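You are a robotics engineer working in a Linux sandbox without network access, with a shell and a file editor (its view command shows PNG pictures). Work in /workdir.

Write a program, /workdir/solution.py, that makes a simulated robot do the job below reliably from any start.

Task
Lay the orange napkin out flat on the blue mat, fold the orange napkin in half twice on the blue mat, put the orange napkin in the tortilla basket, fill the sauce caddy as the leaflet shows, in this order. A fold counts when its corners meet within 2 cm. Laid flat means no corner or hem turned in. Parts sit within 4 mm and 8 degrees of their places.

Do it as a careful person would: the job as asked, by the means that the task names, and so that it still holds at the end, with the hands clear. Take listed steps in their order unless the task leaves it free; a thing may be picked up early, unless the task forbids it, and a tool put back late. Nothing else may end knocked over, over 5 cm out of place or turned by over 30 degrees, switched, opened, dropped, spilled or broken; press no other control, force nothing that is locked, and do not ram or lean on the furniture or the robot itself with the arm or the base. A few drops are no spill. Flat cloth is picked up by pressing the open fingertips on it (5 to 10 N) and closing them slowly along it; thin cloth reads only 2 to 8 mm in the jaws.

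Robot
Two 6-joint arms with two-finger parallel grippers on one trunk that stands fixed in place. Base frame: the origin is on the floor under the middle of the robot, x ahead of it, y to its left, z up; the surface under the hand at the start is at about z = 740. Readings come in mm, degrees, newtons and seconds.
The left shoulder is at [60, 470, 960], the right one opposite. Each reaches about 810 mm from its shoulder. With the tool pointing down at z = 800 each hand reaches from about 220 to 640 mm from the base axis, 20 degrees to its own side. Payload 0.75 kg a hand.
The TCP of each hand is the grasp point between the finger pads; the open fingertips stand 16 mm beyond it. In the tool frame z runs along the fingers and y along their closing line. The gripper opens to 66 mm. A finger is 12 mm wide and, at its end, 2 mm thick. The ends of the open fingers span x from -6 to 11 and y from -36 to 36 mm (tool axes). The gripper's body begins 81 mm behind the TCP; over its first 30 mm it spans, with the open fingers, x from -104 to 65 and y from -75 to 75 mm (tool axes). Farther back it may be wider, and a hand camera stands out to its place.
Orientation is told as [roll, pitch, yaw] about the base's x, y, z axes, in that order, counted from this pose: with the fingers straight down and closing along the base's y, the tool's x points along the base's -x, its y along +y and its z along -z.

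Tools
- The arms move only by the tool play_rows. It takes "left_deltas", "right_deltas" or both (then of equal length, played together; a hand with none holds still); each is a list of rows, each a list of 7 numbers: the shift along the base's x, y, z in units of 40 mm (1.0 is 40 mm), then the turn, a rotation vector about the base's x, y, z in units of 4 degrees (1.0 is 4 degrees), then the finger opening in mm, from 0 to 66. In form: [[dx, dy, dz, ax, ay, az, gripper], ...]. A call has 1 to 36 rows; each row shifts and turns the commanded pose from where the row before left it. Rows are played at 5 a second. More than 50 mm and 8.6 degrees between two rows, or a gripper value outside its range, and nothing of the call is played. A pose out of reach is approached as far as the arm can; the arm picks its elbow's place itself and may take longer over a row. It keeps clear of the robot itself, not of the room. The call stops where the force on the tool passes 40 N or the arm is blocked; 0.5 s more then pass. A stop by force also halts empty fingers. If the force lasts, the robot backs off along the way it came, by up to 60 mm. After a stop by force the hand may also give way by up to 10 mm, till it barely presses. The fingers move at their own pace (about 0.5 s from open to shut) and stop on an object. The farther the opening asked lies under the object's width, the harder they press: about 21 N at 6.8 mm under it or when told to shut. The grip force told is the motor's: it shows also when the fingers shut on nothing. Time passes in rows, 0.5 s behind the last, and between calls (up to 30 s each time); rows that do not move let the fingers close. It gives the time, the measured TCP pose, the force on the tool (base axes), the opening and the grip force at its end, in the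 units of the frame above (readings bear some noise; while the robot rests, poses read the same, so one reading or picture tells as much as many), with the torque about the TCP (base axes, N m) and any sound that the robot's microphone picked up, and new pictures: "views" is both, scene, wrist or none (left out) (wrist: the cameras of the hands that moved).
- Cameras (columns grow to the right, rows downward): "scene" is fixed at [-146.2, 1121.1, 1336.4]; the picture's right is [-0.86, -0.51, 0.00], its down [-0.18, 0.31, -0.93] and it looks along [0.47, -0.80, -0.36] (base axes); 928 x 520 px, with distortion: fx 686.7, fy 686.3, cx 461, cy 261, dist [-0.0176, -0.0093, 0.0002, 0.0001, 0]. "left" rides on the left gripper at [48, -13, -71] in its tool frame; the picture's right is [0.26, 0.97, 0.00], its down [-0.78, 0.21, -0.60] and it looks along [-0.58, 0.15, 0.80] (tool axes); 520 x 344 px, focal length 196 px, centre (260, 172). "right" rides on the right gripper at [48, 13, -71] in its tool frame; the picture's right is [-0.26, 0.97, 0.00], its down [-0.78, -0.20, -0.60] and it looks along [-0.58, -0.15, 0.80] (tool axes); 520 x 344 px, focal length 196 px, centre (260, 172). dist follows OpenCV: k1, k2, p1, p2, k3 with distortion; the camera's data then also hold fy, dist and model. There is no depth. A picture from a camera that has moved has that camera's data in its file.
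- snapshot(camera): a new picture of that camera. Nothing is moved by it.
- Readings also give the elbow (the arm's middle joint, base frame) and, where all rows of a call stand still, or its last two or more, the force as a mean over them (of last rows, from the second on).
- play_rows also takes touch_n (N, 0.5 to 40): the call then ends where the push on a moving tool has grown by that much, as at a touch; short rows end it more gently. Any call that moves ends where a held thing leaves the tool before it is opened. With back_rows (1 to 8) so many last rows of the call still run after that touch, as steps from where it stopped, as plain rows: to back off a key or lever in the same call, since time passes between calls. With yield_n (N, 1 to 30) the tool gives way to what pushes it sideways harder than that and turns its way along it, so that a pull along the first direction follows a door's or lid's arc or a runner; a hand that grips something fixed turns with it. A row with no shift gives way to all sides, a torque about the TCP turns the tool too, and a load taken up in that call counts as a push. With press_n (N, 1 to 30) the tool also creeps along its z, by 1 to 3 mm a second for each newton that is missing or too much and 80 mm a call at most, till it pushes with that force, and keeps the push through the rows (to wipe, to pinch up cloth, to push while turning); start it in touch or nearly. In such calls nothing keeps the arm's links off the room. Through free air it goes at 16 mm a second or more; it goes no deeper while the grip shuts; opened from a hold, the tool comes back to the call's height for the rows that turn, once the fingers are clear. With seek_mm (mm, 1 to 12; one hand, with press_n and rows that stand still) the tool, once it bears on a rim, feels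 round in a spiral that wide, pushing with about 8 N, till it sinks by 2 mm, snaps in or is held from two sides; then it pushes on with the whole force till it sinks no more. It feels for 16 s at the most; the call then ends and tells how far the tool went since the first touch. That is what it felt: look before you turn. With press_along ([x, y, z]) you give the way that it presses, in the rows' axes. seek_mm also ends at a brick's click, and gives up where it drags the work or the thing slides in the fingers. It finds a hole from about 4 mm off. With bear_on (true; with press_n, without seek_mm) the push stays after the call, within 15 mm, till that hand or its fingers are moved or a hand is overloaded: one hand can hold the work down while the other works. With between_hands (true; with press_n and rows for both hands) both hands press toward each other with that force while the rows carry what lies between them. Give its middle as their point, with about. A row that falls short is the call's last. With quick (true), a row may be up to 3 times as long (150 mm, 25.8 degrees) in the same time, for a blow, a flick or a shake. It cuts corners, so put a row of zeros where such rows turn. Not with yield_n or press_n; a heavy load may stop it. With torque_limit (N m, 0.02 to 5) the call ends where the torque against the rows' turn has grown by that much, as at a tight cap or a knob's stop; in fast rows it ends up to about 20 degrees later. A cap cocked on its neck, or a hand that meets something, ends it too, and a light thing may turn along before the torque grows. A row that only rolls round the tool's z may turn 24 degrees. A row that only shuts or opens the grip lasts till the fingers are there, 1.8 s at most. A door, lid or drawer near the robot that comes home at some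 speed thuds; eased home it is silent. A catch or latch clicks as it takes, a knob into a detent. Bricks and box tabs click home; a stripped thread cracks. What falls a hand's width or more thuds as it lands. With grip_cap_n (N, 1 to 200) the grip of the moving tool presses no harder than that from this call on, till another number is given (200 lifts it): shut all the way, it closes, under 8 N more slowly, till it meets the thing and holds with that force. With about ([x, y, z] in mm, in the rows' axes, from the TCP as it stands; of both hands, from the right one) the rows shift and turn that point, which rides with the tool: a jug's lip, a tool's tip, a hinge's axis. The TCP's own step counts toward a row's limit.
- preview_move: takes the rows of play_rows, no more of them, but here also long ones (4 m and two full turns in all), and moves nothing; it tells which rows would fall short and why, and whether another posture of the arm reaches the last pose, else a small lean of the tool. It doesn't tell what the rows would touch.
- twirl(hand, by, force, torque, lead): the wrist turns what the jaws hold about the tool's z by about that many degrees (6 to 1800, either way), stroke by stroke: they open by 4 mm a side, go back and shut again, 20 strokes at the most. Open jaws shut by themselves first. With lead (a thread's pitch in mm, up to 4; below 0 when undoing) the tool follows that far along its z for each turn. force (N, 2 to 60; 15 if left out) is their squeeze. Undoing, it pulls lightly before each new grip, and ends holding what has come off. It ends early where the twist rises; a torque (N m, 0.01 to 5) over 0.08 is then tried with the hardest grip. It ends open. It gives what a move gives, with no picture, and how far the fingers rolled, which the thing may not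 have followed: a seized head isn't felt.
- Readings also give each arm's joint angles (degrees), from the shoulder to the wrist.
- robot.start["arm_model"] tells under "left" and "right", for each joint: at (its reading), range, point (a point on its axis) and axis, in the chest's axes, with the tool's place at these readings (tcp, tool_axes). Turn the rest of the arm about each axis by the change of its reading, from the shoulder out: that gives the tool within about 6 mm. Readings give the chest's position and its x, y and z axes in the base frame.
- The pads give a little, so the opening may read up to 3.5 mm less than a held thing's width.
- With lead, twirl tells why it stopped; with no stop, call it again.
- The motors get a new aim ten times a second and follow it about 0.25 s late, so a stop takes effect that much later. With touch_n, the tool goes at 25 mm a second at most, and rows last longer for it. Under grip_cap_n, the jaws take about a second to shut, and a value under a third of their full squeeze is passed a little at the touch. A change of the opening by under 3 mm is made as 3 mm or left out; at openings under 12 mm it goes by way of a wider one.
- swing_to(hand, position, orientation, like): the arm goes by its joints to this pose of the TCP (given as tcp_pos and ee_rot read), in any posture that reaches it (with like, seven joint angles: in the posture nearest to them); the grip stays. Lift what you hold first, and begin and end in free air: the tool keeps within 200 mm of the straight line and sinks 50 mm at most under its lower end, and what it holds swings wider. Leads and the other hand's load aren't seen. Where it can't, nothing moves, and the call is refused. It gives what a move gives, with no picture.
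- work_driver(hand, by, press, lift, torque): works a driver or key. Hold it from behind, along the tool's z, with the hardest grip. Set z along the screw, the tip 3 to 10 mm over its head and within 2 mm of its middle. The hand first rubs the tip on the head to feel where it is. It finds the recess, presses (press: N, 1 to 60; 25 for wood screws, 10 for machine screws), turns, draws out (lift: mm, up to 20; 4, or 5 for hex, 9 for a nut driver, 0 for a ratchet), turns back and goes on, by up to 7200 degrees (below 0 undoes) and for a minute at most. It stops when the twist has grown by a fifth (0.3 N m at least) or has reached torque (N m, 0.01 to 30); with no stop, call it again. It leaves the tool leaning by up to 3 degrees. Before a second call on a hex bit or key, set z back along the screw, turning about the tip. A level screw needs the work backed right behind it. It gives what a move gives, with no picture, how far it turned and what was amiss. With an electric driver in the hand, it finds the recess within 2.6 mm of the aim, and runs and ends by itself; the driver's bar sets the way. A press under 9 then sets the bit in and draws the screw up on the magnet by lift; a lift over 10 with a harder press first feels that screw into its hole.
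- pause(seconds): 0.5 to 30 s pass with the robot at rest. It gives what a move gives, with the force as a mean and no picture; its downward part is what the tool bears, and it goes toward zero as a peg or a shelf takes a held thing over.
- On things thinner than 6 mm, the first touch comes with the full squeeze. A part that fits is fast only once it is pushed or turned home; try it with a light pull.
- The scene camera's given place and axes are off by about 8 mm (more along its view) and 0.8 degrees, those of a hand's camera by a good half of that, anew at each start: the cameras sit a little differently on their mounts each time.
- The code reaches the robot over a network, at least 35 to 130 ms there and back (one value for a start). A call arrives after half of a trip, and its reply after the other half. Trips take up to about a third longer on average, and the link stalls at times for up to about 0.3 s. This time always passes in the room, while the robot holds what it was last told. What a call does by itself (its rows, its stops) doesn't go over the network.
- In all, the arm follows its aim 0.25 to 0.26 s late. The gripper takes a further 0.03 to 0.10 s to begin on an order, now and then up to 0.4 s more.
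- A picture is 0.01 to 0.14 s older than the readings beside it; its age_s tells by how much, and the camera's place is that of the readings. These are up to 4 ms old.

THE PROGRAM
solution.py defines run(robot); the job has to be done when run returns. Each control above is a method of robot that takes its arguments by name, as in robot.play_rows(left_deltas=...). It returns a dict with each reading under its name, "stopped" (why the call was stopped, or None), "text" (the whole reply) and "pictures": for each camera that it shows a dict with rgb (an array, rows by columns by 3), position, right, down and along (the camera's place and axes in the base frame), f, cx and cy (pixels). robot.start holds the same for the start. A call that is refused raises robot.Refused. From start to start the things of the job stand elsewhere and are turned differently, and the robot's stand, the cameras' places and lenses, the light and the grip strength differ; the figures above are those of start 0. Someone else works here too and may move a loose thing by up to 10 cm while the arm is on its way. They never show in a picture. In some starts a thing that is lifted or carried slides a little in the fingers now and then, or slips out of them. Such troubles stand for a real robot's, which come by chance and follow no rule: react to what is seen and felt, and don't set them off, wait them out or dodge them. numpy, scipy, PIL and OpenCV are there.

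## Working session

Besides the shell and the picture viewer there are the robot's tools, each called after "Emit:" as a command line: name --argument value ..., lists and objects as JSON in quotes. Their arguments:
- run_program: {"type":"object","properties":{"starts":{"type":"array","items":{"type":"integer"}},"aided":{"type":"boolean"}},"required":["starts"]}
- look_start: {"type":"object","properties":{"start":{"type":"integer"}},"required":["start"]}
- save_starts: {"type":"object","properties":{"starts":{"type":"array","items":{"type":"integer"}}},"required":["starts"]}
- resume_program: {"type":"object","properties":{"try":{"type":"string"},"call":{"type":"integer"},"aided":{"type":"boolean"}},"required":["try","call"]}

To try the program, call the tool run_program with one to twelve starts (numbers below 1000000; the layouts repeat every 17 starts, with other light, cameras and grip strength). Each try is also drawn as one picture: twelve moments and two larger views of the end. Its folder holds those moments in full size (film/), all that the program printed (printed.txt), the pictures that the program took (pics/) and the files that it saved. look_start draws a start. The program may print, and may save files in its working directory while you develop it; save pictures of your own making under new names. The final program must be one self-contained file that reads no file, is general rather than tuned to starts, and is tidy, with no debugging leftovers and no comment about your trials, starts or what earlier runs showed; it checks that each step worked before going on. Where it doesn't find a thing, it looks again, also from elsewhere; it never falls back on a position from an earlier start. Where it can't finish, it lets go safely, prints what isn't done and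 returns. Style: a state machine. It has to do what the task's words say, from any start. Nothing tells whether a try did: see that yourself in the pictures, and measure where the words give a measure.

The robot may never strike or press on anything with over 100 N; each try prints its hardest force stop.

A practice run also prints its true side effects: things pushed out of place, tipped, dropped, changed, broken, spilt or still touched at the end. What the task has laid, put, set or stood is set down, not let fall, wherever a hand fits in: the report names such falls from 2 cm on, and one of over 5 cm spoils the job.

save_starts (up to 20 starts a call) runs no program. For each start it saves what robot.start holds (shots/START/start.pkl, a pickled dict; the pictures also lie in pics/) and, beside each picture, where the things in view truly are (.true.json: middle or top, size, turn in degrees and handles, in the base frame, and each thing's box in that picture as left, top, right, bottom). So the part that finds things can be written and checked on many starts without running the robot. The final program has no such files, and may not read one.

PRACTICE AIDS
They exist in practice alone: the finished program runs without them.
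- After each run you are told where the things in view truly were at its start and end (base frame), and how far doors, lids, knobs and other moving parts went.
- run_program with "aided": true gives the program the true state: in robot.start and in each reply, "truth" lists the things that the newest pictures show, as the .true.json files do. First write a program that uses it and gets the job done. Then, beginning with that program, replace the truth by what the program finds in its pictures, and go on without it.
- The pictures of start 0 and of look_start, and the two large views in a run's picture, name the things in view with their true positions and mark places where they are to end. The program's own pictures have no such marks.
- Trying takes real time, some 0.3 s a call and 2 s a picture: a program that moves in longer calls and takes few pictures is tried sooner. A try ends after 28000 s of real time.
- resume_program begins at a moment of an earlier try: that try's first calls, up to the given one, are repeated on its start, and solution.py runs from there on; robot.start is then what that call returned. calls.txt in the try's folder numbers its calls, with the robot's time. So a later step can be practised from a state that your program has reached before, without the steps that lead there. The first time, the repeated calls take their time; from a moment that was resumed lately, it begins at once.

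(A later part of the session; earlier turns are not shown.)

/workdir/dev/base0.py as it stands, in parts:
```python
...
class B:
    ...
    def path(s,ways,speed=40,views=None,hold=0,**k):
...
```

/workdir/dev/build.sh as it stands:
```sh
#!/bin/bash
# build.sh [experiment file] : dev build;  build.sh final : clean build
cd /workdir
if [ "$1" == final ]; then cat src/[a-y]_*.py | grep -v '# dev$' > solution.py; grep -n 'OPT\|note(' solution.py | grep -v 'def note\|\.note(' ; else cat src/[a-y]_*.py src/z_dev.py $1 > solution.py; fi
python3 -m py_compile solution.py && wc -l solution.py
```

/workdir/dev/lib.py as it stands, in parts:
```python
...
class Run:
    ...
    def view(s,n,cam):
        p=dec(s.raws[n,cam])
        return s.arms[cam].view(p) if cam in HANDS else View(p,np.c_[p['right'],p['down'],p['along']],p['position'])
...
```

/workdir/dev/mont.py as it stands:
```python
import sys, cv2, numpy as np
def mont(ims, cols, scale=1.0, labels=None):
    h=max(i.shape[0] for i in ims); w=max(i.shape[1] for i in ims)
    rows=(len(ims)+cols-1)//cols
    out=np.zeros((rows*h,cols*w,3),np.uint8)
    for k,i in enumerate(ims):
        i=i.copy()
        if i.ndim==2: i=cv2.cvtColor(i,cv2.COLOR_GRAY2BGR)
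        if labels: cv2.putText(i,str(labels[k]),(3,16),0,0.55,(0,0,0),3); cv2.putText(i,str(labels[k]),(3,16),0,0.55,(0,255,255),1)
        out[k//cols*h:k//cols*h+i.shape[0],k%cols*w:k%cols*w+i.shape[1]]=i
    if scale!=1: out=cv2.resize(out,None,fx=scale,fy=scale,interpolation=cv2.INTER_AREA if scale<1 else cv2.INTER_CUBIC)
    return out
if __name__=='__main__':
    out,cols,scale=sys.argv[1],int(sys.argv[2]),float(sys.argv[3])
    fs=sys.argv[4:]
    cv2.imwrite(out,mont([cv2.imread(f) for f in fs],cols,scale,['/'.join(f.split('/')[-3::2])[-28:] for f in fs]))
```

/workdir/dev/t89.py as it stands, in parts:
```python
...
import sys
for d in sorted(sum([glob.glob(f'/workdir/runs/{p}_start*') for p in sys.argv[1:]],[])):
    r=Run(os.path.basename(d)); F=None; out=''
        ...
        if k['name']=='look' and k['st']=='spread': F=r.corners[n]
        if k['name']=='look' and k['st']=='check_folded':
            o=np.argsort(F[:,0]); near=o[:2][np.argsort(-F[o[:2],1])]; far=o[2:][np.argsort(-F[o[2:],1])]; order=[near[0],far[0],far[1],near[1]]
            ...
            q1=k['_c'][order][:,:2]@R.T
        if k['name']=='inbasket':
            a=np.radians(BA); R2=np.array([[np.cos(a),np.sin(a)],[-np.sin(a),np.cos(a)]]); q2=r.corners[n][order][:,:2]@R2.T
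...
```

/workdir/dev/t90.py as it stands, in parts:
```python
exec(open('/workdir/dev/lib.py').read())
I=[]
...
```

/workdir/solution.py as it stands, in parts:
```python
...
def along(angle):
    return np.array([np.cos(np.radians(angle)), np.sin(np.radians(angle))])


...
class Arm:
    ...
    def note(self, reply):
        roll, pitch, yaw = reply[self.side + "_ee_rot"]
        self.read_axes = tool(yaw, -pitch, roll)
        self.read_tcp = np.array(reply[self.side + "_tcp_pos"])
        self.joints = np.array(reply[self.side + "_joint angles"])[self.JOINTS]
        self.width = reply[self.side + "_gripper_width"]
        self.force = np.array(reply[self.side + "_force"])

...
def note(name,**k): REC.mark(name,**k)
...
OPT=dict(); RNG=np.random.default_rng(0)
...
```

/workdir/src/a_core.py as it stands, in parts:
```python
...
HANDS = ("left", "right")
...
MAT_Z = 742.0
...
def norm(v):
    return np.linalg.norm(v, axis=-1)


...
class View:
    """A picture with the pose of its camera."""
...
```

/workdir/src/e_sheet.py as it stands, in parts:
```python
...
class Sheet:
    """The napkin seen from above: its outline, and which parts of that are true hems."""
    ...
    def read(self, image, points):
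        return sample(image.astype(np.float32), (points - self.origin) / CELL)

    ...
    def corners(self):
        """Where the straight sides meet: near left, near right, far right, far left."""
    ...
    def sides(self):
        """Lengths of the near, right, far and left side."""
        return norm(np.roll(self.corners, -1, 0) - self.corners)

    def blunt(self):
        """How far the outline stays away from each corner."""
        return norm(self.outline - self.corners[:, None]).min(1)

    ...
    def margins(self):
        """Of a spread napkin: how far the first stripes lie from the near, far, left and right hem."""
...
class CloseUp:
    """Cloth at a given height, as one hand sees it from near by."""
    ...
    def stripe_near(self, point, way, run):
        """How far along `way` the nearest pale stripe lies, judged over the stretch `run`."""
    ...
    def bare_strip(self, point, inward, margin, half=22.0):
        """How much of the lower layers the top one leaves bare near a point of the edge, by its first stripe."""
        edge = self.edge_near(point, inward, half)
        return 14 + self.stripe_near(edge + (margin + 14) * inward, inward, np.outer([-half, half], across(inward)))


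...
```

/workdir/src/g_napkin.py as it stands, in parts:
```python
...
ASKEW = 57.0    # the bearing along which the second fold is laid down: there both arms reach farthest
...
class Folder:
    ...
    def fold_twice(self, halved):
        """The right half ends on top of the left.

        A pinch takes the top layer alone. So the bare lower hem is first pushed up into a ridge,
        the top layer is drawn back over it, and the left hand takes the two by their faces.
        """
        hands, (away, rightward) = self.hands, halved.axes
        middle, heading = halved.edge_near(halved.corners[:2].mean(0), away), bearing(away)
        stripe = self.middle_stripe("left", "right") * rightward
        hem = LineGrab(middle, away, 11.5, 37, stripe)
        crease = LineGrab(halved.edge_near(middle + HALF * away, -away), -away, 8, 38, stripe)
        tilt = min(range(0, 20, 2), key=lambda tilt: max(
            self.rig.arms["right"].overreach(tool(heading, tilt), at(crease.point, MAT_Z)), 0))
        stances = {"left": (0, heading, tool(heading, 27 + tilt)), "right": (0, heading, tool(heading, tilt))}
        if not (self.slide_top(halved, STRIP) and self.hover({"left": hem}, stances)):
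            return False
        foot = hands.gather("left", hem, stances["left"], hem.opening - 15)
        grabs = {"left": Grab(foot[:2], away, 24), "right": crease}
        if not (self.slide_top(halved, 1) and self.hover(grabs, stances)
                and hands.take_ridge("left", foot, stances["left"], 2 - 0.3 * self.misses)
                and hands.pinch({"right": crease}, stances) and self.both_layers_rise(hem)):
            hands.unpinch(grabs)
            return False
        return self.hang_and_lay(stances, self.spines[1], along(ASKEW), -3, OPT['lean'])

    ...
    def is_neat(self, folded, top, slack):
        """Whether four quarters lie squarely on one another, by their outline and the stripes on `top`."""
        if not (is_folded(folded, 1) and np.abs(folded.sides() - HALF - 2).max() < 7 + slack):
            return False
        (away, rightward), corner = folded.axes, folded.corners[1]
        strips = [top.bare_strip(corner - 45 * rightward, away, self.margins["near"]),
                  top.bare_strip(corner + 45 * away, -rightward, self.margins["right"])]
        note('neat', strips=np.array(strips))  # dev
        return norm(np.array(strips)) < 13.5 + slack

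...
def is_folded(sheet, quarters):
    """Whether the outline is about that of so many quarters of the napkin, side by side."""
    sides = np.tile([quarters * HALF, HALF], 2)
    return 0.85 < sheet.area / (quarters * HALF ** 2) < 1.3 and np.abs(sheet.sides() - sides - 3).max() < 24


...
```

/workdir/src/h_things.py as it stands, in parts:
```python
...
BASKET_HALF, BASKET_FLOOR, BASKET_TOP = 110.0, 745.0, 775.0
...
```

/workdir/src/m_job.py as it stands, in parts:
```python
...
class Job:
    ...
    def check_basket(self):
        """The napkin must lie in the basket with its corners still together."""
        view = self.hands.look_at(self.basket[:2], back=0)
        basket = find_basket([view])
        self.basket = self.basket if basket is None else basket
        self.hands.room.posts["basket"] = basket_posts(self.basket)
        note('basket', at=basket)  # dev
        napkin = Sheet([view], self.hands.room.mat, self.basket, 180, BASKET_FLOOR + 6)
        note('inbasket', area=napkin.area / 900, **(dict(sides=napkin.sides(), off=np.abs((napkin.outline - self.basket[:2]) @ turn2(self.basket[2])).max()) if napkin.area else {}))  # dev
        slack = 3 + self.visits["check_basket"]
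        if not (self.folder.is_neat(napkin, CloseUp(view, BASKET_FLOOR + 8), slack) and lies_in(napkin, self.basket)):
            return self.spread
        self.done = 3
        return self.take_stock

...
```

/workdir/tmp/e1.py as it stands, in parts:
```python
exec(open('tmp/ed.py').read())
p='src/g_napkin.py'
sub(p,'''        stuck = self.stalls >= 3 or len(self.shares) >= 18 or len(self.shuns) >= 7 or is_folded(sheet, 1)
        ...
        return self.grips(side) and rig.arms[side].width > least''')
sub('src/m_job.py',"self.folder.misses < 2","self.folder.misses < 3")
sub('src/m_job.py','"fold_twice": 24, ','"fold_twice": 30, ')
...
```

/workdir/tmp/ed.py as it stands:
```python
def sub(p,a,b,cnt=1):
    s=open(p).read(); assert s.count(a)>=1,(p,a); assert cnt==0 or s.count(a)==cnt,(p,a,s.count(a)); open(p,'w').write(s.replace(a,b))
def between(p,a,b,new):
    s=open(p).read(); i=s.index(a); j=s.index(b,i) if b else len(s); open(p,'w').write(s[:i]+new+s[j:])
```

View /workdir/tmp/a.png

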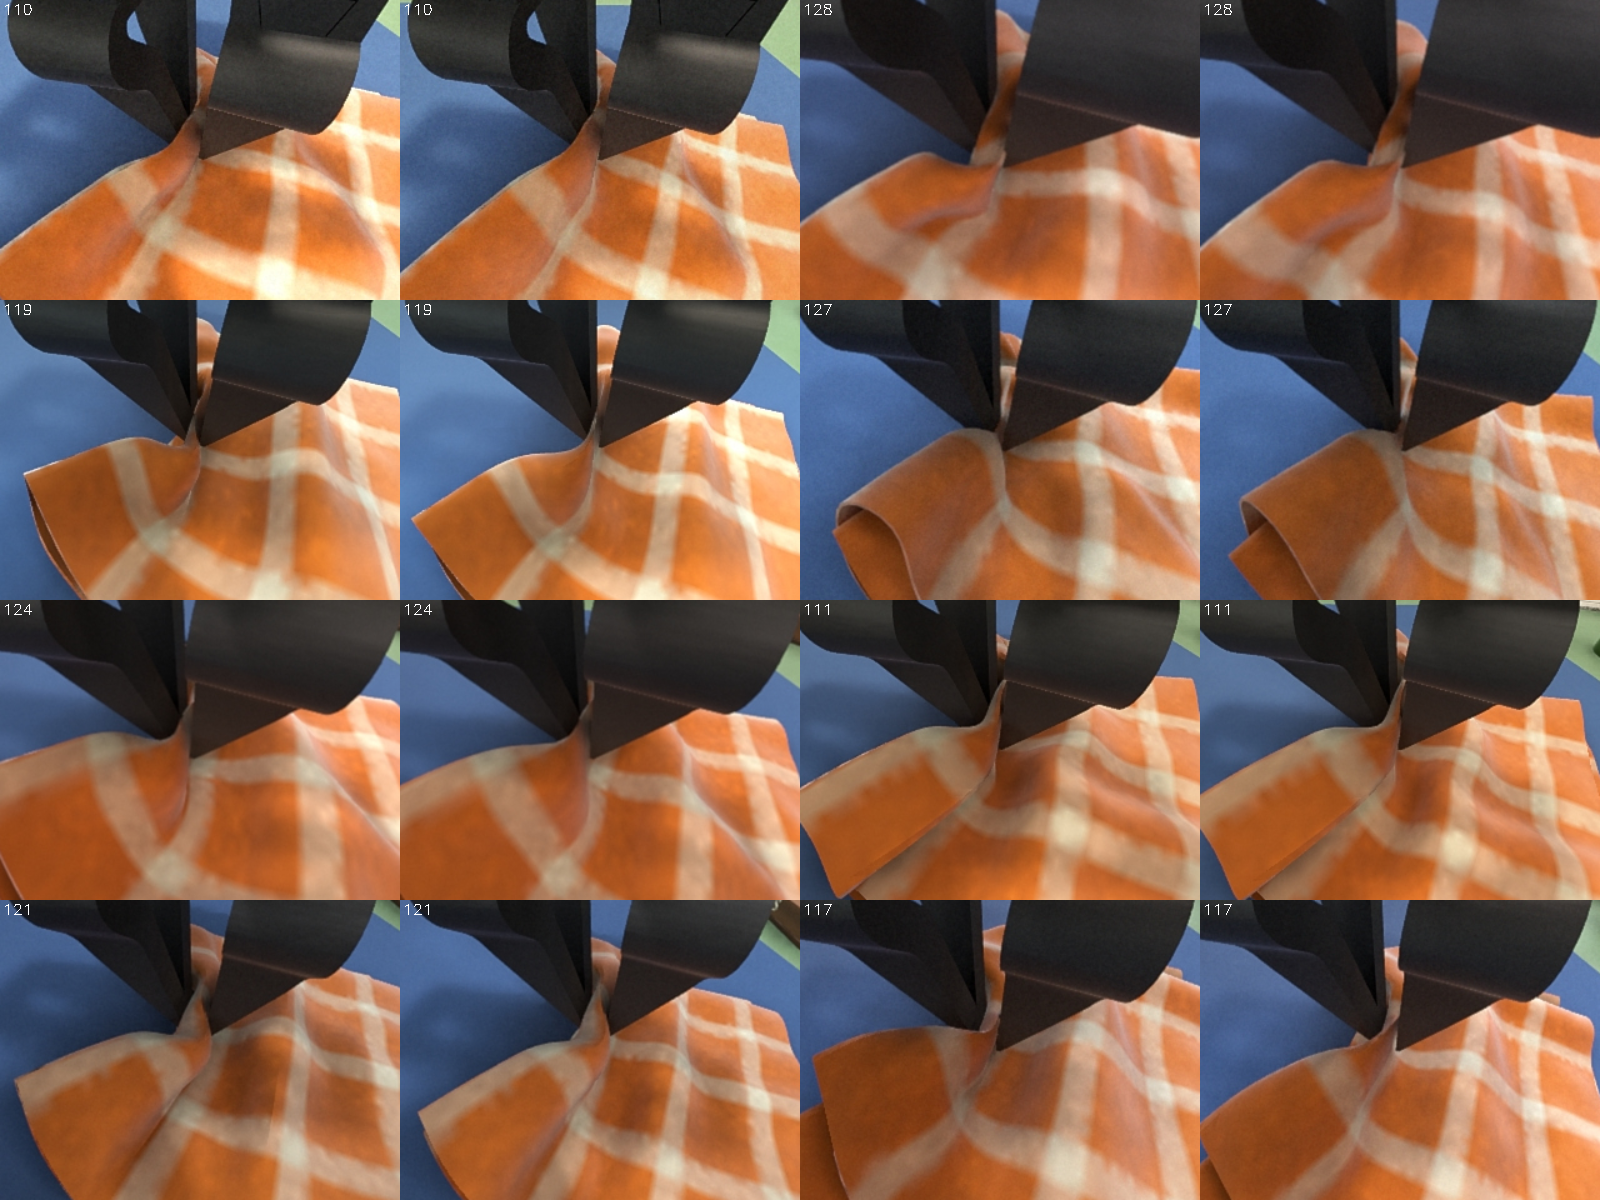

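```bash
cd /workdir && cat > dev/t91.py <<'E'
exec(open('/workdir/dev/lib.py').read())
D=[]
for d in sorted(sum([glob.glob(f'/workdir/runs/{p}_start*') for p in sys.argv[1:]],[])):
    try: r=Run(os.path.basename(d))
    except Exception as e: continue
    mg=None
    for n,k in r.marks:
        if k['name']=='look' and k['st']=='spread': fl=n
        if k['name']=='basket' and k['at'] is not None: b=k['at']
        if k['name']=='inbasket' or k['name']=='look' and k['st']=='check_folded':
            def views(n): return [r.view(m,c) for (m,c) in r.raws if n-1<=m<=n and c in HANDS]
            try:
                mg=Sheet(views(fl),r.mat,r.mat).margins()
                if k['name']=='inbasket': v=r.view(n,'left'); sh=Sheet([v],r.mat,b,180,BASKET_FLOOR+6); z=BASKET_FLOOR+8
                else: V=views(n); v=V[-1]; sh=Sheet(V,r.mat,r.mat); z=MAT_Z+8
                if not is_folded(sh,1): continue
                sh.corners; sh.axes
                D.append(dict(name=d[-12:].replace('_start','/').lstrip('s/'),kind=k['name'][0],v=(v.rgb,v.axes,v.position,r.raws[n,'left' if k['name']=='inbasket' else 'right']),n=n,d=os.path.basename(d),mg=mg,C=r.corners[n],z=z,sheet={a:getattr(sh,a) for a in ('mask','origin','corners','axes','outline','area','middle')},view=v.__dict__))
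                del D[-1]['v']
            except Exception as e: print(d,n,repr(e))
pickle.dump(D,open('/workdir/tmp/neat.pkl','wb')); print(len(D),sum(x['kind']=='i' for x in D))
E
ls runs | sed 's/_start.*//' | uniq -c | awk '$1>5{printf "%s ",$2}'; timeout 500 python3 dev/t91.py 052 053 054 057 058 061; grep -n "class View" -A32 src/a_core.py
```

```text
004 005 018 024 026 027 037 041 043 054 057 058 061 73 33
99:class View:
100-    """A picture with the pose of its camera."""
101-
102-    def __init__(self, picture, axes, position):
103-        self.rgb, self.axes, self.position = picture["rgb"], axes, position
104-        self.focal = picture["f"]
105-        self.centre = np.array([picture["cx"], picture["cy"]]) - 0.5
106-        self.fingers = []
107-
108-    @functools.cached_property
109-    def free(self):
110-        """The part of the picture that the fingers do not hide."""
111-        free = np.ones(self.rgb.shape[:2], np.uint8)
112-        for root, inner, outer, back in self.fingers:
113-            outline = [inner + 6 * (root - inner), inner, outer, outer + 9 * (back - outer)]
114-            cv2.fillPoly(free, [np.int32(outline)], 0)
115-        return cv2.erode(free, np.ones((7, 7)))
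116-
117-    def project(self, points):
118-        local = (np.asarray(points) - self.position) @ self.axes
119-        return local[..., :2] / np.maximum(local[..., 2:], 1.0) * self.focal + self.centre
120-
121-    def rays(self, pixels):
122-        flat = (np.asarray(pixels, float) - self.centre) / self.focal
123-        return np.concatenate([flat, np.ones(flat.shape[:-1] + (1,))], -1) @ self.axes.T
124-
125-    def on_plane(self, pixels, z):
126-        rays = self.rays(pixels)
127-        depth = (z - self.position[2]) / np.minimum(rays[..., 2:], -0.02)
128-        return self.position[:2] + depth * rays[..., :2]
129-
130-    def shows(self, pixels, margin=0):
131-        size = np.array(self.rgb.shape[1::-1])
```

```bash
cd /workdir && cat > dev/t92.py <<'E'
exec(open('/workdir/dev/lib.py').read())
D=pickle.load(open('/workdir/tmp/neat.pkl','rb'))
def load(x):
    v=View.__new__(View); v.__dict__.update(x['view']); sh=Sheet.__new__(Sheet); sh.__dict__.update(x['sheet']); return v,sh
rows=[]
for x in D:
    v,sh=load(x); top=CloseUp(v,x['z']); (away,rw),c=sh.axes,sh.corners[1]; mg=x['mg']; C=x['C'][:,:2]
    P=norm(C[:,None]-C[None]).max()
    old=[top.bare_strip(c-45*rw,away,mg['near']),top.bare_strip(c+45*away,-rw,mg['right'])]
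    def strip(inward,other,m,a,b): return 10+top.stripe_near(c+(m+10)*inward,inward,np.outer([a,b],other))
    new=[strip(away,-rw,mg['near'],10,45),strip(-rw,away,mg['right'],10,45)]
    q=(C-c)@np.array([away,-rw]).T
    rows.append((x['kind'],P,x['name'],old,new,q,sh.sides(),sh.blunt()[1],x['C'][:,2].max()-x['z']))
for k,P,n,old,new,q,s,b,z in sorted(rows,key=lambda r:r[:2]):
    print(k,n,'P%.0f'%P,'old',np.round(old).astype(int),'%.0f'%norm(np.array(old)),'new',np.round(new).astype(int),'%.0f'%norm(np.array(new)),str(np.round(q).astype(int).tolist()).replace(' ',''),np.round(s-149).astype(int),'b%.0f z%.0f'%(b,z))
E
python3 dev/t92.py
```

```text
i 057/96 P4 old [3 2] 4 new [2 4] 5 [[3,0],[5,0],[3,2],[2,3]] [-3 -1 -2 -5] b2 z4
i 061/124 P9 old [ 3 10] 11 new [ 2 14] 14 [[1,4],[1,6],[3,13],[2,4]] [ 1  1 -1 -2] b4 z3
i 057/101 P9 old [3 2] 4 new [4 4] 5 [[5,4],[10,3],[1,1],[7,2]] [-3  1 -5  0] b3 z3
i 058/106 P9 old [ 4 10] 11 new [ 2 12] 12 [[5,4],[12,0],[2,-3],[7,5]] [ 6  2 -1 -1] b0 z6
i 058/110 P10 old [ 0 -2] 2 new [1 0] 1 [[8,0],[4,1],[13,0],[11,8]] [-2  1 -4 -4] b4 z8
i 058/107 P12 old [ 0 12] 12 new [ 2 14] 14 [[2,10],[10,13],[4,3],[2,5]] [ 0  0 -4 -2] b4 z3
i 058/113 P12 old [6 6] 9 new [ 8 10] 13 [[7,-1],[7,3],[2,4],[12,10]] [ 2  3 -1 -2] b6 z2
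i 058/105 P12 old [ 4 10] 11 new [ 4 14] 15 [[13,17],[4,16],[9,8],[11,20]] [6 3 0 1] b8 z17
i 061/128 P12 old [6 0] 6 new [9 2] 9 [[13,4],[8,7],[6,2],[18,0]] [-3  3 -6  3] b4 z-1
i 058/108 P13 old [4 4] 6 new [6 6] 8 [[6,2],[9,3],[4,6],[11,14]] [ 2  0 -1 -3] b4 z-1
i 054/83 P14 old [2 6] 7 new [ 4 10] 10 [[1,13],[3,2],[-2,5],[-5,14]] [ 7  1  0 -1] b6 z9
i 058/111 P15 old [ 6 10] 11 new [ 8 11] 14 [[4,7],[15,14],[11,0],[5,7]] [-1  2 -6 -2] b4 z1
i 061/121 P15 old [ 4 14] 14 new [ 6 18] 18 [[12,3],[17,8],[9,7],[9,18]] [ 0  4 -3  0] b8 z11
i 061/125 P15 old [34 12] 36 new [-2 13] 13 [[7,16],[8,1],[6,2],[5,16]] [ 8 -2  1 -2] b4 z8
i 058/112 P16 old [6 4] 8 new [9 6] 11 [[-3,10],[9,13],[-1,1],[-1,9]] [-3  2 -2 -2] b5 z7
i 061/126 P16 old [ 4 13] 13 new [ 3 14] 15 [[17,3],[13,7],[12,18],[14,10]] [ 3  4 -5 -4] b10 z19
i 061/118 P16 old [12 12] 17 new [14 14] 20 [[10,3],[11,17],[0,6],[7,6]] [ 3 10  0  3] b5 z-1
i 061/127 P17 old [-2 12] 13 new [ 0 15] 15 [[6,16],[10,-1],[13,0],[12,7]] [ 5  3 -2 -3] b8 z-4
i 061/122 P18 old [ 0 12] 12 new [ 2 14] 15 [[0,12],[5,20],[-1,3],[1,15]] [ 0 -1 -4 -8] b1 z5
i 061/120 P19 old [ 0 12] 12 new [ 0 14] 14 [[-6,16],[0,2],[-1,6],[10,17]] [ 4  2  0 -1] b5 z-2
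i 054/82 P20 old [16  8] 18 new [17  8] 19 [[6,1],[13,10],[-7,10],[-1,5]] [3 9 0 1] b7 z6
i 058/109 P20 old [20 28] 34 new [0 8] 9 [[18,0],[13,12],[9,16],[11,-4]] [ 1 -4 -9 -7] b8 z21
i 061/123 P23 old [10  6] 11 new [16  7] 17 [[14,-5],[7,-1],[2,1],[23,9]] [ 3  6 -6  2] b6 z15
i 061/119 P23 old [ 4 12] 12 new [ 2 16] 16 [[-2,4],[2,2],[-1,-2],[0,21]] [-1 -3 -5 -2] b3 z10
i 057/102 P23 old [ 9 20] 22 new [13 22] 26 [[4,3],[5,25],[-5,10],[-1,2]] [ 1  4 -7 -2] b6 z4
i 057/93 P24 old [ 3 22] 22 new [ 4 24] 24 [[17,3],[16,3],[8,26],[27,16]] [ 5 22  9 -2] b11 z9
i 057/99 P26 old [21  8] 23 new [24 14] 28 [[9,8],[13,21],[-7,5],[1,8]] [ 1 17 -6  7] b2 z5
i 054/84 P28 old [ 9 18] 20 new [-2 16] 16 [[15,-3],[11,11],[-2,19],[15,1]] [ 3  4  0 -6] b12 z7
i 054/81 P29 old [31 18] 36 new [ 3 20] 20 [[13,1],[14,8],[2,28],[10,7]] [ 7 14 -4 17] b10 z8
i 054/86 P34 old [12 17] 21 new [15 18] 24 [[20,24],[-4,19],[-6,2],[21,23]] [ 9  9  3 -4] b5 z18
i 054/88 P41 old [-5 24] 24 new [-4 27] 27 [[12,2],[34,28],[-6,34],[9,6]] [ 8 11  1  2] b11 z8
i 061/117 P43 old [-5 31] 31 new [ 4 27] 27 [[-6,36],[23,5],[17,2],[11,5]] [13 21  4  3] b15 z10
i 058/114 P50 old [27 27] 38 new [28  3] 28 [[17,13],[19,6],[16,56],[-5,18]] [14 -3  4  0] b18 z28
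l 061/124 P7 old [4 4] 6 new [4 4] 5 [[3,3],[0,6],[3,2],[2,9]] [ 0  2  0 -2] b5 z0
l 061/125 P7 old [2 5] 6 new [3 4] 5 [[10,7],[6,4],[5,6],[10,9]] [ 0  2  0 -1] b7 z6
l 061/127 P7 old [2 4] 4 new [2 2] 4 [[8,6],[11,3],[10,6],[11,10]] [2 6 2 3] b7 z-2
l 061/126 P8 old [6 8] 9 new [2 6] 7 [[14,6],[11,9],[13,9],[15,14]] [1 5 2 2] b8 z19
l 058/108 P8 old [4 4] 6 new [5 3] 6 [[3,7],[7,9],[2,12],[8,13]] [2 3 4 1] b7 z-1
l 061/119 P8 old [4 6] 7 new [4 6] 7 [[-3,-1],[4,-2],[-1,4],[0,5]] [ 1  4 -1  3] b6 z10
l 061/118 P8 old [8 4] 9 new [9 3] 9 [[6,2],[7,3],[-1,5],[4,3]] [ 1  5 -2  3] b5 z-1
l 057/99 P9 old [9 6] 11 new [11  6] 13 [[0,-2],[2,4],[-5,6],[-1,0]] [ 0  6 -2  3] b6 z2
l 057/102 P10 old [2 9] 9 new [1 7] 7 [[-2,-2],[-4,5],[6,4],[2,2]] [ 1  3 -2  0] b6 z3
l 061/121 P10 old [6 6] 8 new [6 6] 8 [[10,10],[16,8],[6,4],[7,3]] [0 7 1 4] b6 z9
l 058/113 P11 old [5 3] 6 new [5 2] 5 [[6,2],[10,12],[5,12],[6,5]] [-1  4 -1  3] b7 z-1
l 057/96 P11 old [4 6] 7 new [4 5] 6 [[3,8],[5,5],[3,3],[5,14]] [1 2 2 2] b6 z1
l 058/107 P12 old [0 6] 6 new [-1  6] 6 [[1,16],[5,6],[1,5],[1,7]] [ 2 -1  0 -1] b4 z7
l 058/110 P14 old [2 5] 6 new [4 4] 5 [[10,5],[6,4],[14,7],[12,16]] [0 6 1 3] b7 z8
l 058/106 P14 old [2 4] 5 new [2 4] 5 [[8,7],[10,5],[-2,-2],[4,-4]] [1 5 7 2] b4 z0
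l 061/117 P14 old [6 5] 7 new [4 4] 6 [[4,2],[9,8],[3,2],[-3,2]] [2 4 2 0] b5 z-5
l 058/111 P14 old [1 6] 6 new [2 4] 4 [[16,12],[15,19],[5,9],[11,7]] [ 0 11  2  7] b6 z-2
l 061/122 P15 old [ 3 10] 10 new [2 9] 9 [[5,15],[5,11],[-1,1],[2,16]] [-4  2 -3  1] b2 z4
l 058/111 P17 old [ 6 10] 12 new [8 8] 12 [[4,20],[13,14],[13,5],[12,8]] [1 8 0 4] b8 z2
l 057/101 P17 old [4 6] 7 new [0 6] 6 [[3,21],[10,7],[-4,5],[2,5]] [3 3 6 1] b3 z0
l 054/83 P18 old [8 3] 9 new [8 0] 9 [[7,2],[8,-2],[-2,3],[-3,12]] [ 0  4 -5  0] b5 z7
l 058/109 P18 old [4 5] 7 new [0 4] 5 [[17,5],[15,21],[12,10],[12,3]] [0 1 0 0] b8 z20
l 061/128 P18 old [9 2] 9 new [11  1] 11 [[16,4],[10,12],[7,15],[19,2]] [-2  7 -2  6] b11 z2
l 061/123 P18 old [10  5] 11 new [13  4] 14 [[10,-6],[4,-1],[0,2],[18,2]] [ 0  6 -3  3] b9 z15
l 057/93 P19 old [4 4] 6 new [6 4] 7 [[7,7],[5,5],[12,6],[16,21]] [1 1 3 2] b6 z12
l 054/82 P20 old [12  2] 13 new [12  1] 12 [[0,3],[7,0],[-7,14],[-5,9]] [ 0  4 -4  6] b9 z4
l 061/120 P21 old [1 2] 2 new [3 0] 3 [[0,0],[2,0],[-1,7],[12,17]] [ 0  4 -1  5] b4 z-3
l 054/81 P21 old [6 6] 9 new [6 4] 8 [[5,11],[5,12],[2,5],[3,26]] [-1  4  3  2] b6 z4
l 058/105 P21 old [4 5] 6 new [0 5] 5 [[19,16],[-1,12],[2,4],[3,4]] [ 2 -1 -2  3] b6 z5
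l 058/115 P26 old [ 3 20] 21 new [ 0 20] 21 [[8,1],[14,8],[8,24],[-2,25]] [7 9 3 1] b9 z2
l 054/84 P26 old [4 8] 9 new [4 8] 8 [[10,4],[5,30],[4,9],[9,6]] [ 6  6 -2 -2] b10 z11
l 058/116 P28 old [3 6] 6 new [4 5] 6 [[11,6],[15,21],[-2,-1],[-1,1]] [1 8 4 6] b6 z-1
l 054/86 P29 old [13 10] 16 new [16  6] 17 [[24,12],[5,24],[-4,6],[20,15]] [ 0  8 -1  0] b7 z24
l 058/114 P30 old [9 6] 11 new [10  6] 12 [[24,5],[25,-2],[27,9],[-2,9]] [-6 -2 -1 -4] b15 z31
l 058/112 P32 old [4 4] 6 new [5 6] 7 [[-5,29],[12,5],[-1,-3],[-1,7]] [-1  4 -1  4] b6 z0
l 054/81 P36 old [23 11] 25 new [22  8] 23 [[32,21],[27,13],[-2,7],[7,9]] [ 2 14 -9 16] b5 z10
l 058/114 P43 old [18 12] 22 new [12 12] 17 [[-2,-5],[16,26],[21,31],[16,5]] [ 4 -3  6  2] b4 z2
l 054/88 P44 old [8 6] 10 new [8 8] 11 [[8,5],[31,37],[3,6],[4,2]] [4 6 2 2] b7 z13
l 054/85 P50 old [-4 29] 29 new [-6  2] 6 [[17,15],[4,8],[-4,2],[43,-15]] [-4 23 -4 16] b5 z0
l 054/87 P61 old [10  8] 12 new [9 6] 11 [[-1,9],[14,4],[57,29],[44,9]] [-12  21 -16  14] b8 z0
```

```bash
cd /workdir && cp old59/f_cloth.py src/f_cloth.py && python3 - <<'E'
exec(open('tmp/ed.py').read())
p='src/g_napkin.py'
sub(p,"along(ASKEW), -3, OPT['lean'])","along(ASKEW), -3, lean=30)")
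sub(p,'''        strips = [top.bare_strip(corner - 45 * rightward, away, self.margins["near"]),
                  top.bare_strip(corner + 45 * away, -rightward, self.margins["right"])]
        note('neat', strips=np.array(strips))  # dev
        return norm(np.array(strips)) < 13.5 + slack''','''        strips = [10 + top.stripe_near(corner + (self.margins[hem] + 10) * inward, inward, np.outer([10, 45], beside))
                  for hem, inward, beside in (("near", away, -rightward), ("right", -rightward, away))]
        note('neat', strips=np.array(strips))  # dev
        return norm(np.array(strips)) < 12 + slack''')
sub('src/m_job.py','slack = 3 + self.visits["check_basket"]','slack = 2.5 + self.visits["check_basket"]')
E
dev/build.sh final; sed -n 1,330p solution.py
```

```text
2648 solution.py
"""Spread and fold the napkin, lay it in the basket, then fill the sauce caddy.

Lengths are in mm and angles in degrees. All poses are true poses in the base
frame: each arm first calibrates itself on the mat and on its own fingers.
"""
import functools
import itertools
import re

import cv2
import numpy as np
from scipy.ndimage import (gaussian_filter, gaussian_filter1d, map_coordinates, maximum_filter,
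                           maximum_filter1d, median_filter)
from scipy.optimize import least_squares

HANDS = ("left", "right")
UP = np.array([0.0, 0.0, 1.0])
TABLE_Z = 740.0
MAT_Z = 742.0
MAT_HALF = np.array([190.0, 200.0])
OPEN = 66.0
TIP = np.array([3.5, 0.0, 16.0])    # middle between the fingertips, tool frame
WRIST_REACH = 592.0                 # from the shoulder to the wrist, with a margin
HAND_LENGTH = 200.0                 # from the wrist to the TCP
LEAST_RISE = 12.5                   # of the upper arm over the level
LINK_LENGTH = 305.0                 # upper arm and forearm

# Balls (x, y, z in the tool frame, radius) that cover the hand's body and one shut finger.
BODY = np.array([[-3, y, -96, 21] for y in np.linspace(-56, 56, 6)]
                + [[x, y, z, radius] for y in (-12, 12) for x, z, radius in
                   ((48, -78, 17), (25, -88, 13), (-38, -122, 20), (-64, -116, 22), (-88, -104, 21))]
                + [[0, 0, -130, 38], [0, 0, -168, 42]])
FINGER = np.array([[3, 2, 11, 5], [3, 4, -3, 8], [2, 7, -19, 13], [12, 11, -44, 15], [-12, 11, -44, 15],
                   [-2, 20, -70, 22]])

# Outline of the two open fingers in the left camera's view (tool frame):
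# inner edge, tip, outer edge. The right camera sees its mirror image.
FINGERS = np.array([
    [[-14.6, -35.3, -46.7], [-1.4, -32.9, 16.1], [9.0, -32.9, 16.1], [21.2, -50.8, -36.7]],
    [[-14.8, 33.1, -46.7], [-1.4, 32.9, 16.0], [8.8, 32.9, 16.1], [18.0, 43.6, -22.0]]])


class Trouble(Exception):
    """The job cannot go on."""


# ---------------------------------------------------------------- geometry

def unit(v):
    return np.asarray(v, float) / (np.linalg.norm(v) + 1e-9)


def norm(v):
    return np.linalg.norm(v, axis=-1)


def wrap(angle, period=360.0):
    return (angle + period / 2) % period - period / 2


def bearing(v):
    return np.degrees(np.arctan2(v[1], v[0]))


def along(angle):
    return np.array([np.cos(np.radians(angle)), np.sin(np.radians(angle))])


def across(v):
    """The plane vector turned by a quarter turn to the left."""
    return np.array([-v[1], v[0]])


def at(xy, z):
    return np.array([xy[0], xy[1], z], float)


def turn(rotvec):
    return cv2.Rodrigues(np.radians(np.asarray(rotvec, float)))[0]


def turn_of(matrix):
    return np.degrees(cv2.Rodrigues(np.asarray(matrix, float))[0].ravel())


def turn2(angle):
    return turn([0, 0, angle])[:2, :2]


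def tool(heading, tilt=0.0, roll=0.0):
    """Tool axes: the camera looks towards `heading`, the fingers lean that way by `tilt`."""
    return turn([0, 0, heading]) @ turn([0, -tilt, 0]) @ turn([roll, 0, 0]) @ np.diag([-1.0, 1, -1])


def sample(image, pixels):
    return map_coordinates(image, [pixels[..., 1], pixels[..., 0]], order=1, mode="nearest")


class View:
    """A picture with the pose of its camera."""

    def __init__(self, picture, axes, position):
        self.rgb, self.axes, self.position = picture["rgb"], axes, position
        self.focal = picture["f"]
        self.centre = np.array([picture["cx"], picture["cy"]]) - 0.5
        self.fingers = []

    def free(self):
        """The part of the picture that the fingers do not hide."""
        free = np.ones(self.rgb.shape[:2], np.uint8)
        for root, inner, outer, back in self.fingers:
            outline = [inner + 6 * (root - inner), inner, outer, outer + 9 * (back - outer)]
            cv2.fillPoly(free, [np.int32(outline)], 0)
        return cv2.erode(free, np.ones((7, 7)))

    def project(self, points):
        local = (np.asarray(points) - self.position) @ self.axes
        return local[..., :2] / np.maximum(local[..., 2:], 1.0) * self.focal + self.centre

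    def rays(self, pixels):
        flat = (np.asarray(pixels, float) - self.centre) / self.focal
        return np.concatenate([flat, np.ones(flat.shape[:-1] + (1,))], -1) @ self.axes.T

    def on_plane(self, pixels, z):
        rays = self.rays(pixels)
        depth = (z - self.position[2]) / np.minimum(rays[..., 2:], -0.02)
        return self.position[:2] + depth * rays[..., :2]

    def shows(self, pixels, margin=0):
        size = np.array(self.rgb.shape[1::-1])
        return np.all((pixels >= margin) & (pixels <= size - 1 - margin), axis=-1)

    def sees(self, pixels):
        return self.shows(pixels, 1) & (sample(self.free, pixels) > 0)


# ---------------------------------------------------------------- one arm

class Arm:
    """Kinematics of one arm, and the errors that lie between its readings and the truth."""

    JOINTS = [0, 1, 3, 4, 5, 6]
    # Spread of: six joint offsets, base shift, camera turn and camera shift on the hand.
    SPREAD = np.array([1.3, 0.6, 0.6, 3, 2, 3] + [5.0] * 3 + [0.45] * 3 + [4.5] * 3)
    # How far friction holds each joint back, and how far it sags under the wrist and the tool.
    PLAY = np.array([0.28, -0.12, 0.4, 0.07, 0.07, 0.29])
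    SAG = np.array([[0, 0.49, 1.14, 0, 0, 0], [0, 1.0, -0.28, 1.95, 1.39, 0]])

    def __init__(self, side, start):
        model = start["arm_model"][side]
        chest = np.array(start["chest position"])
        self.side = side
        self.sign = 1 if side == "left" else -1
        self.zero = np.array(model["at"])[self.JOINTS]
        self.limits = np.array(model["range"])[self.JOINTS]
        self.joint_axes = [unit(a) for a in np.array(model["axis"])[self.JOINTS]]
        self.joint_points = np.array(model["point"])[self.JOINTS] + chest
        self.shoulder = self.joint_points[1]
        u, _, v = np.linalg.svd(np.array(model["tool_axes"]).T)
        self.zero_pose = u @ v, np.array(model["tcp"]) + chest
        self.roll_sign = np.sign(self.joint_axes[5] @ self.zero_pose[0][:, 2])
        self.errors = np.zeros(15)
        self.grip = OPEN
        self.note(start)
        self.ways = np.zeros(6)                 # the way that each joint last turned
        self.lead = self.needed_lead(self.joints)    # from the tool to its command

    def note(self, reply):
        roll, pitch, yaw = reply[self.side + "_ee_rot"]
        self.read_axes = tool(yaw, -pitch, roll)
        self.read_tcp = np.array(reply[self.side + "_tcp_pos"])
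        self.joints = np.array(reply[self.side + "_joint angles"])[self.JOINTS]
        self.width = reply[self.side + "_gripper_width"]
        self.force = np.array(reply[self.side + "_force"])

    def forward(self, joints):
        """Tool axes, TCP and Jacobian."""
        rot, shift, axes, points = np.eye(3), np.zeros(3), [], []
        for axis, point, angle in zip(self.joint_axes, self.joint_points, joints - self.zero):
            axes.append(rot @ axis)
            points.append(rot @ point + shift)
            step = turn(axes[-1] * angle)
            rot, shift = step @ rot, step @ (shift - points[-1]) + points[-1]
        tcp = rot @ self.zero_pose[1] + shift
        jacobian = np.vstack([np.transpose(axes), np.radians(np.cross(axes, tcp - points).T)])
        return rot @ self.zero_pose[0], tcp, jacobian

    def solve(self, axes, tcp, joints):
        """Joint angles for a pose, going on from the given ones."""
        for _ in range(25):
            now_axes, now_tcp, jacobian = self.forward(joints)
            miss = np.r_[turn_of(axes @ now_axes.T), tcp - now_tcp]
            if norm(miss) < 0.05:
                break
            joints = joints + self.joint_step(jacobian, miss)
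            joints[2] = max(joints[2], 12)
        return joints

    @staticmethod
    def joint_step(jacobian, motion):
        step = np.linalg.solve(jacobian.T @ jacobian + 0.003 * np.eye(6), jacobian.T @ motion)
        return step * min(1.0, 20 / (np.abs(step).max() + 1e-9))

    def needed_lead(self, joints):
        """The turn and shift by which the command must lead the tool against sag and friction."""
        axes, _, jacobian = self.forward(joints)
        hand = np.radians(np.cross(jacobian[:3].T, HAND_LENGTH * axes[:, 2])[:, 2])
        levers = np.array([jacobian[5] - hand, jacobian[5]]) / 10
        play = self.PLAY + [0, abs(levers[0, 1]), 0, 0, 0, 0]
        return jacobian @ ((self.SAG * levers).sum(0) + self.ways * play)

    def leading(self, rows, press):
        """The rows to command so that the soft arm follows the given ones."""
        joints, led = self.joints, []
        strain = (self.lead - self.needed_lead(joints)) * bool(press)
        for row in rows:
            motion = np.r_[4 * np.array(row[3:6]), 40 * np.array(row[:3])]
            step = self.joint_step(self.forward(joints)[2], motion)
            joints = joints + step
            joints[2] = max(joints[2], 12)
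            self.ways = np.clip(self.ways + 14 * step * (np.abs(step) > 0.02), -1, 1)
            self.lead[:3] = turn(motion[:3]) @ self.lead[:3]
            extra = self.needed_lead(joints) + strain - self.lead
            for share in (1, 0.5, 0.25, 0):
                whole = motion + share * extra
                if norm(whole[:3]) < 8.55 and norm(whole[3:]) < 49.8:
                    break
            self.lead = self.lead + share * extra
            led.append([*whole[3:] / 40, *whole[:3] / 4, row[6]])
        return np.array(led)

    def follow(self, reply, rows, press):
        """Take in the reply to these rows; a press leaves the command behind and below the tool."""
        axes, tcp = self.read_axes, self.read_tcp
        self.note(reply)
        self.grip = float(rows[-1][6])
        if "now the measured one" in reply["text"]:
            self.lead = np.zeros(6)
        elif press:
            asked = np.sum(rows, 0)
            self.lead[:3] += 4 * asked[3:6] - turn_of(self.read_axes @ axes.T)
            self.lead[3:5] += 40 * asked[:2] - (self.read_tcp - tcp)[:2]
            reach = norm((self.read_tcp - self.shoulder)[:2]) / 1000
            self.lead[5] = self.needed_lead(self.joints)[5] - 4.5 * reach ** 2 * (press + 1.5)
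        else:
            self.lead = self.needed_lead(self.joints)

    def correction(self, joints, errors):
        """The rigid motion that takes the hand as it is read to the hand as it is."""
        read_axes, read_tcp, _ = self.forward(joints)
        axes, tcp, _ = self.forward(joints + errors[:6])
        rot = axes @ read_axes.T
        return rot, tcp + errors[6:9] - rot @ read_tcp

    def pose(self):
        """True tool axes and the true place of the fingertips."""
        rot, shift = self.correction(self.joints, self.errors)
        axes = rot @ self.read_axes
        return axes, rot @ self.read_tcp + shift + axes @ TIP

    def reading_for(self, axes, tip, joints):
        """The axes, TCP and joint angles that are read when the fingertips truly stand so."""
        offsets = self.errors[:6]
        joints = self.solve(axes, tip - axes @ TIP - self.errors[6:9], joints + offsets) - offsets
        if abs(wrap(joints[3])) > 130:
            joints[3:] = joints[3] + 180, -joints[4], joints[5] + 180
        joints[3], joints[5] = wrap(joints[3]), np.clip(wrap(joints[5]), -166, 166)
        return self.forward(joints)[:2] + (joints,)

    def overreach(self, axes, tip):
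        """By about how much the wrist lies too far or too low for the arm; at most 0 if in reach."""
        span = tip - axes @ TIP - HAND_LENGTH * axes[:, 2] - self.shoulder
        length = norm(span)
        rise = np.arcsin(span[2] / length) + np.arccos(min(length / (2 * LINK_LENGTH), 1))
        return max(length - WRIST_REACH, 3 * (LEAST_RISE - np.degrees(rise)))

    def outward(self, point):
        return bearing(np.asarray(point)[:2] - self.shoulder[:2])

    def leaned(self, tip, axes, least=0.0):
        """These tool axes, leaning away from the shoulder as far as it takes to reach the point."""
        sideways = at(-across(along(self.outward(tip))), 0)
        best = np.inf, axes
        for lean in np.arange(least, 70, 1.5):
            leaning = turn(lean * sideways) @ axes
            beyond = self.overreach(leaning, tip)
            if beyond <= 0:
                return leaning
            best = min(best, (beyond + lean / 20, leaning), key=lambda entry: entry[0])
        return best[1]

    def balls(self, axes, tip, opening=OPEN):
        """Centres and radii of balls that cover the hand and the forearm."""
        hand = np.vstack([BODY, FINGER + [0, opening / 2, 0, 0],
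                          FINGER * [1, -1, 1, 1] - [0, opening / 2, 0, 0]])
        tcp = tip - axes @ TIP
        wrist = tcp - HAND_LENGTH * axes[:, 2]
        span = wrist - self.shoulder
        rise = np.sqrt(max(LINK_LENGTH ** 2 - span @ span / 4, 0))
        elbow = wrist - span / 2 + rise * unit(np.cross(np.cross(span, UP), span))
        forearm = np.linspace(wrist, elbow, 8)
        return np.vstack([tcp + hand[:, :3] @ axes.T, forearm]), np.r_[hand[:, 3], [40.0] * 8]

    def raw(self, picture):
        """A picture of this hand's camera together with the arm's readings."""
        return dict(picture, joints=self.joints, tool=self.read_axes, tcp=self.read_tcp,
                    width=self.width)

    def mounted(self, raw, errors):
        """The view in the tool frame."""
        axes = raw["tool"].T @ np.column_stack([raw["right"], raw["down"], raw["along"]])
        position = raw["tool"].T @ (raw["position"] - raw["tcp"])
        return View(raw, turn(errors[9:12]) @ axes, position + errors[12:15])

    def view(self, raw, errors=None):
        """The view in the base frame."""
        errors = self.errors if errors is None else errors
        local = self.mounted(raw, errors)
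        rot, shift = self.correction(raw["joints"], errors)
        position = rot @ (raw["tcp"] + raw["tool"] @ local.position) + shift
        view = View(raw, rot @ raw["tool"] @ local.axes, position)
        view.fingers = local.project(self.fingers(raw["width"]))
        return view

    def fingers(self, opening=OPEN):
        inward = np.array([[[0, 1, 0]], [[0, -1, 0]]]) * (OPEN - opening) / 2
        return (FINGERS + inward) * [1, self.sign, 1]
```

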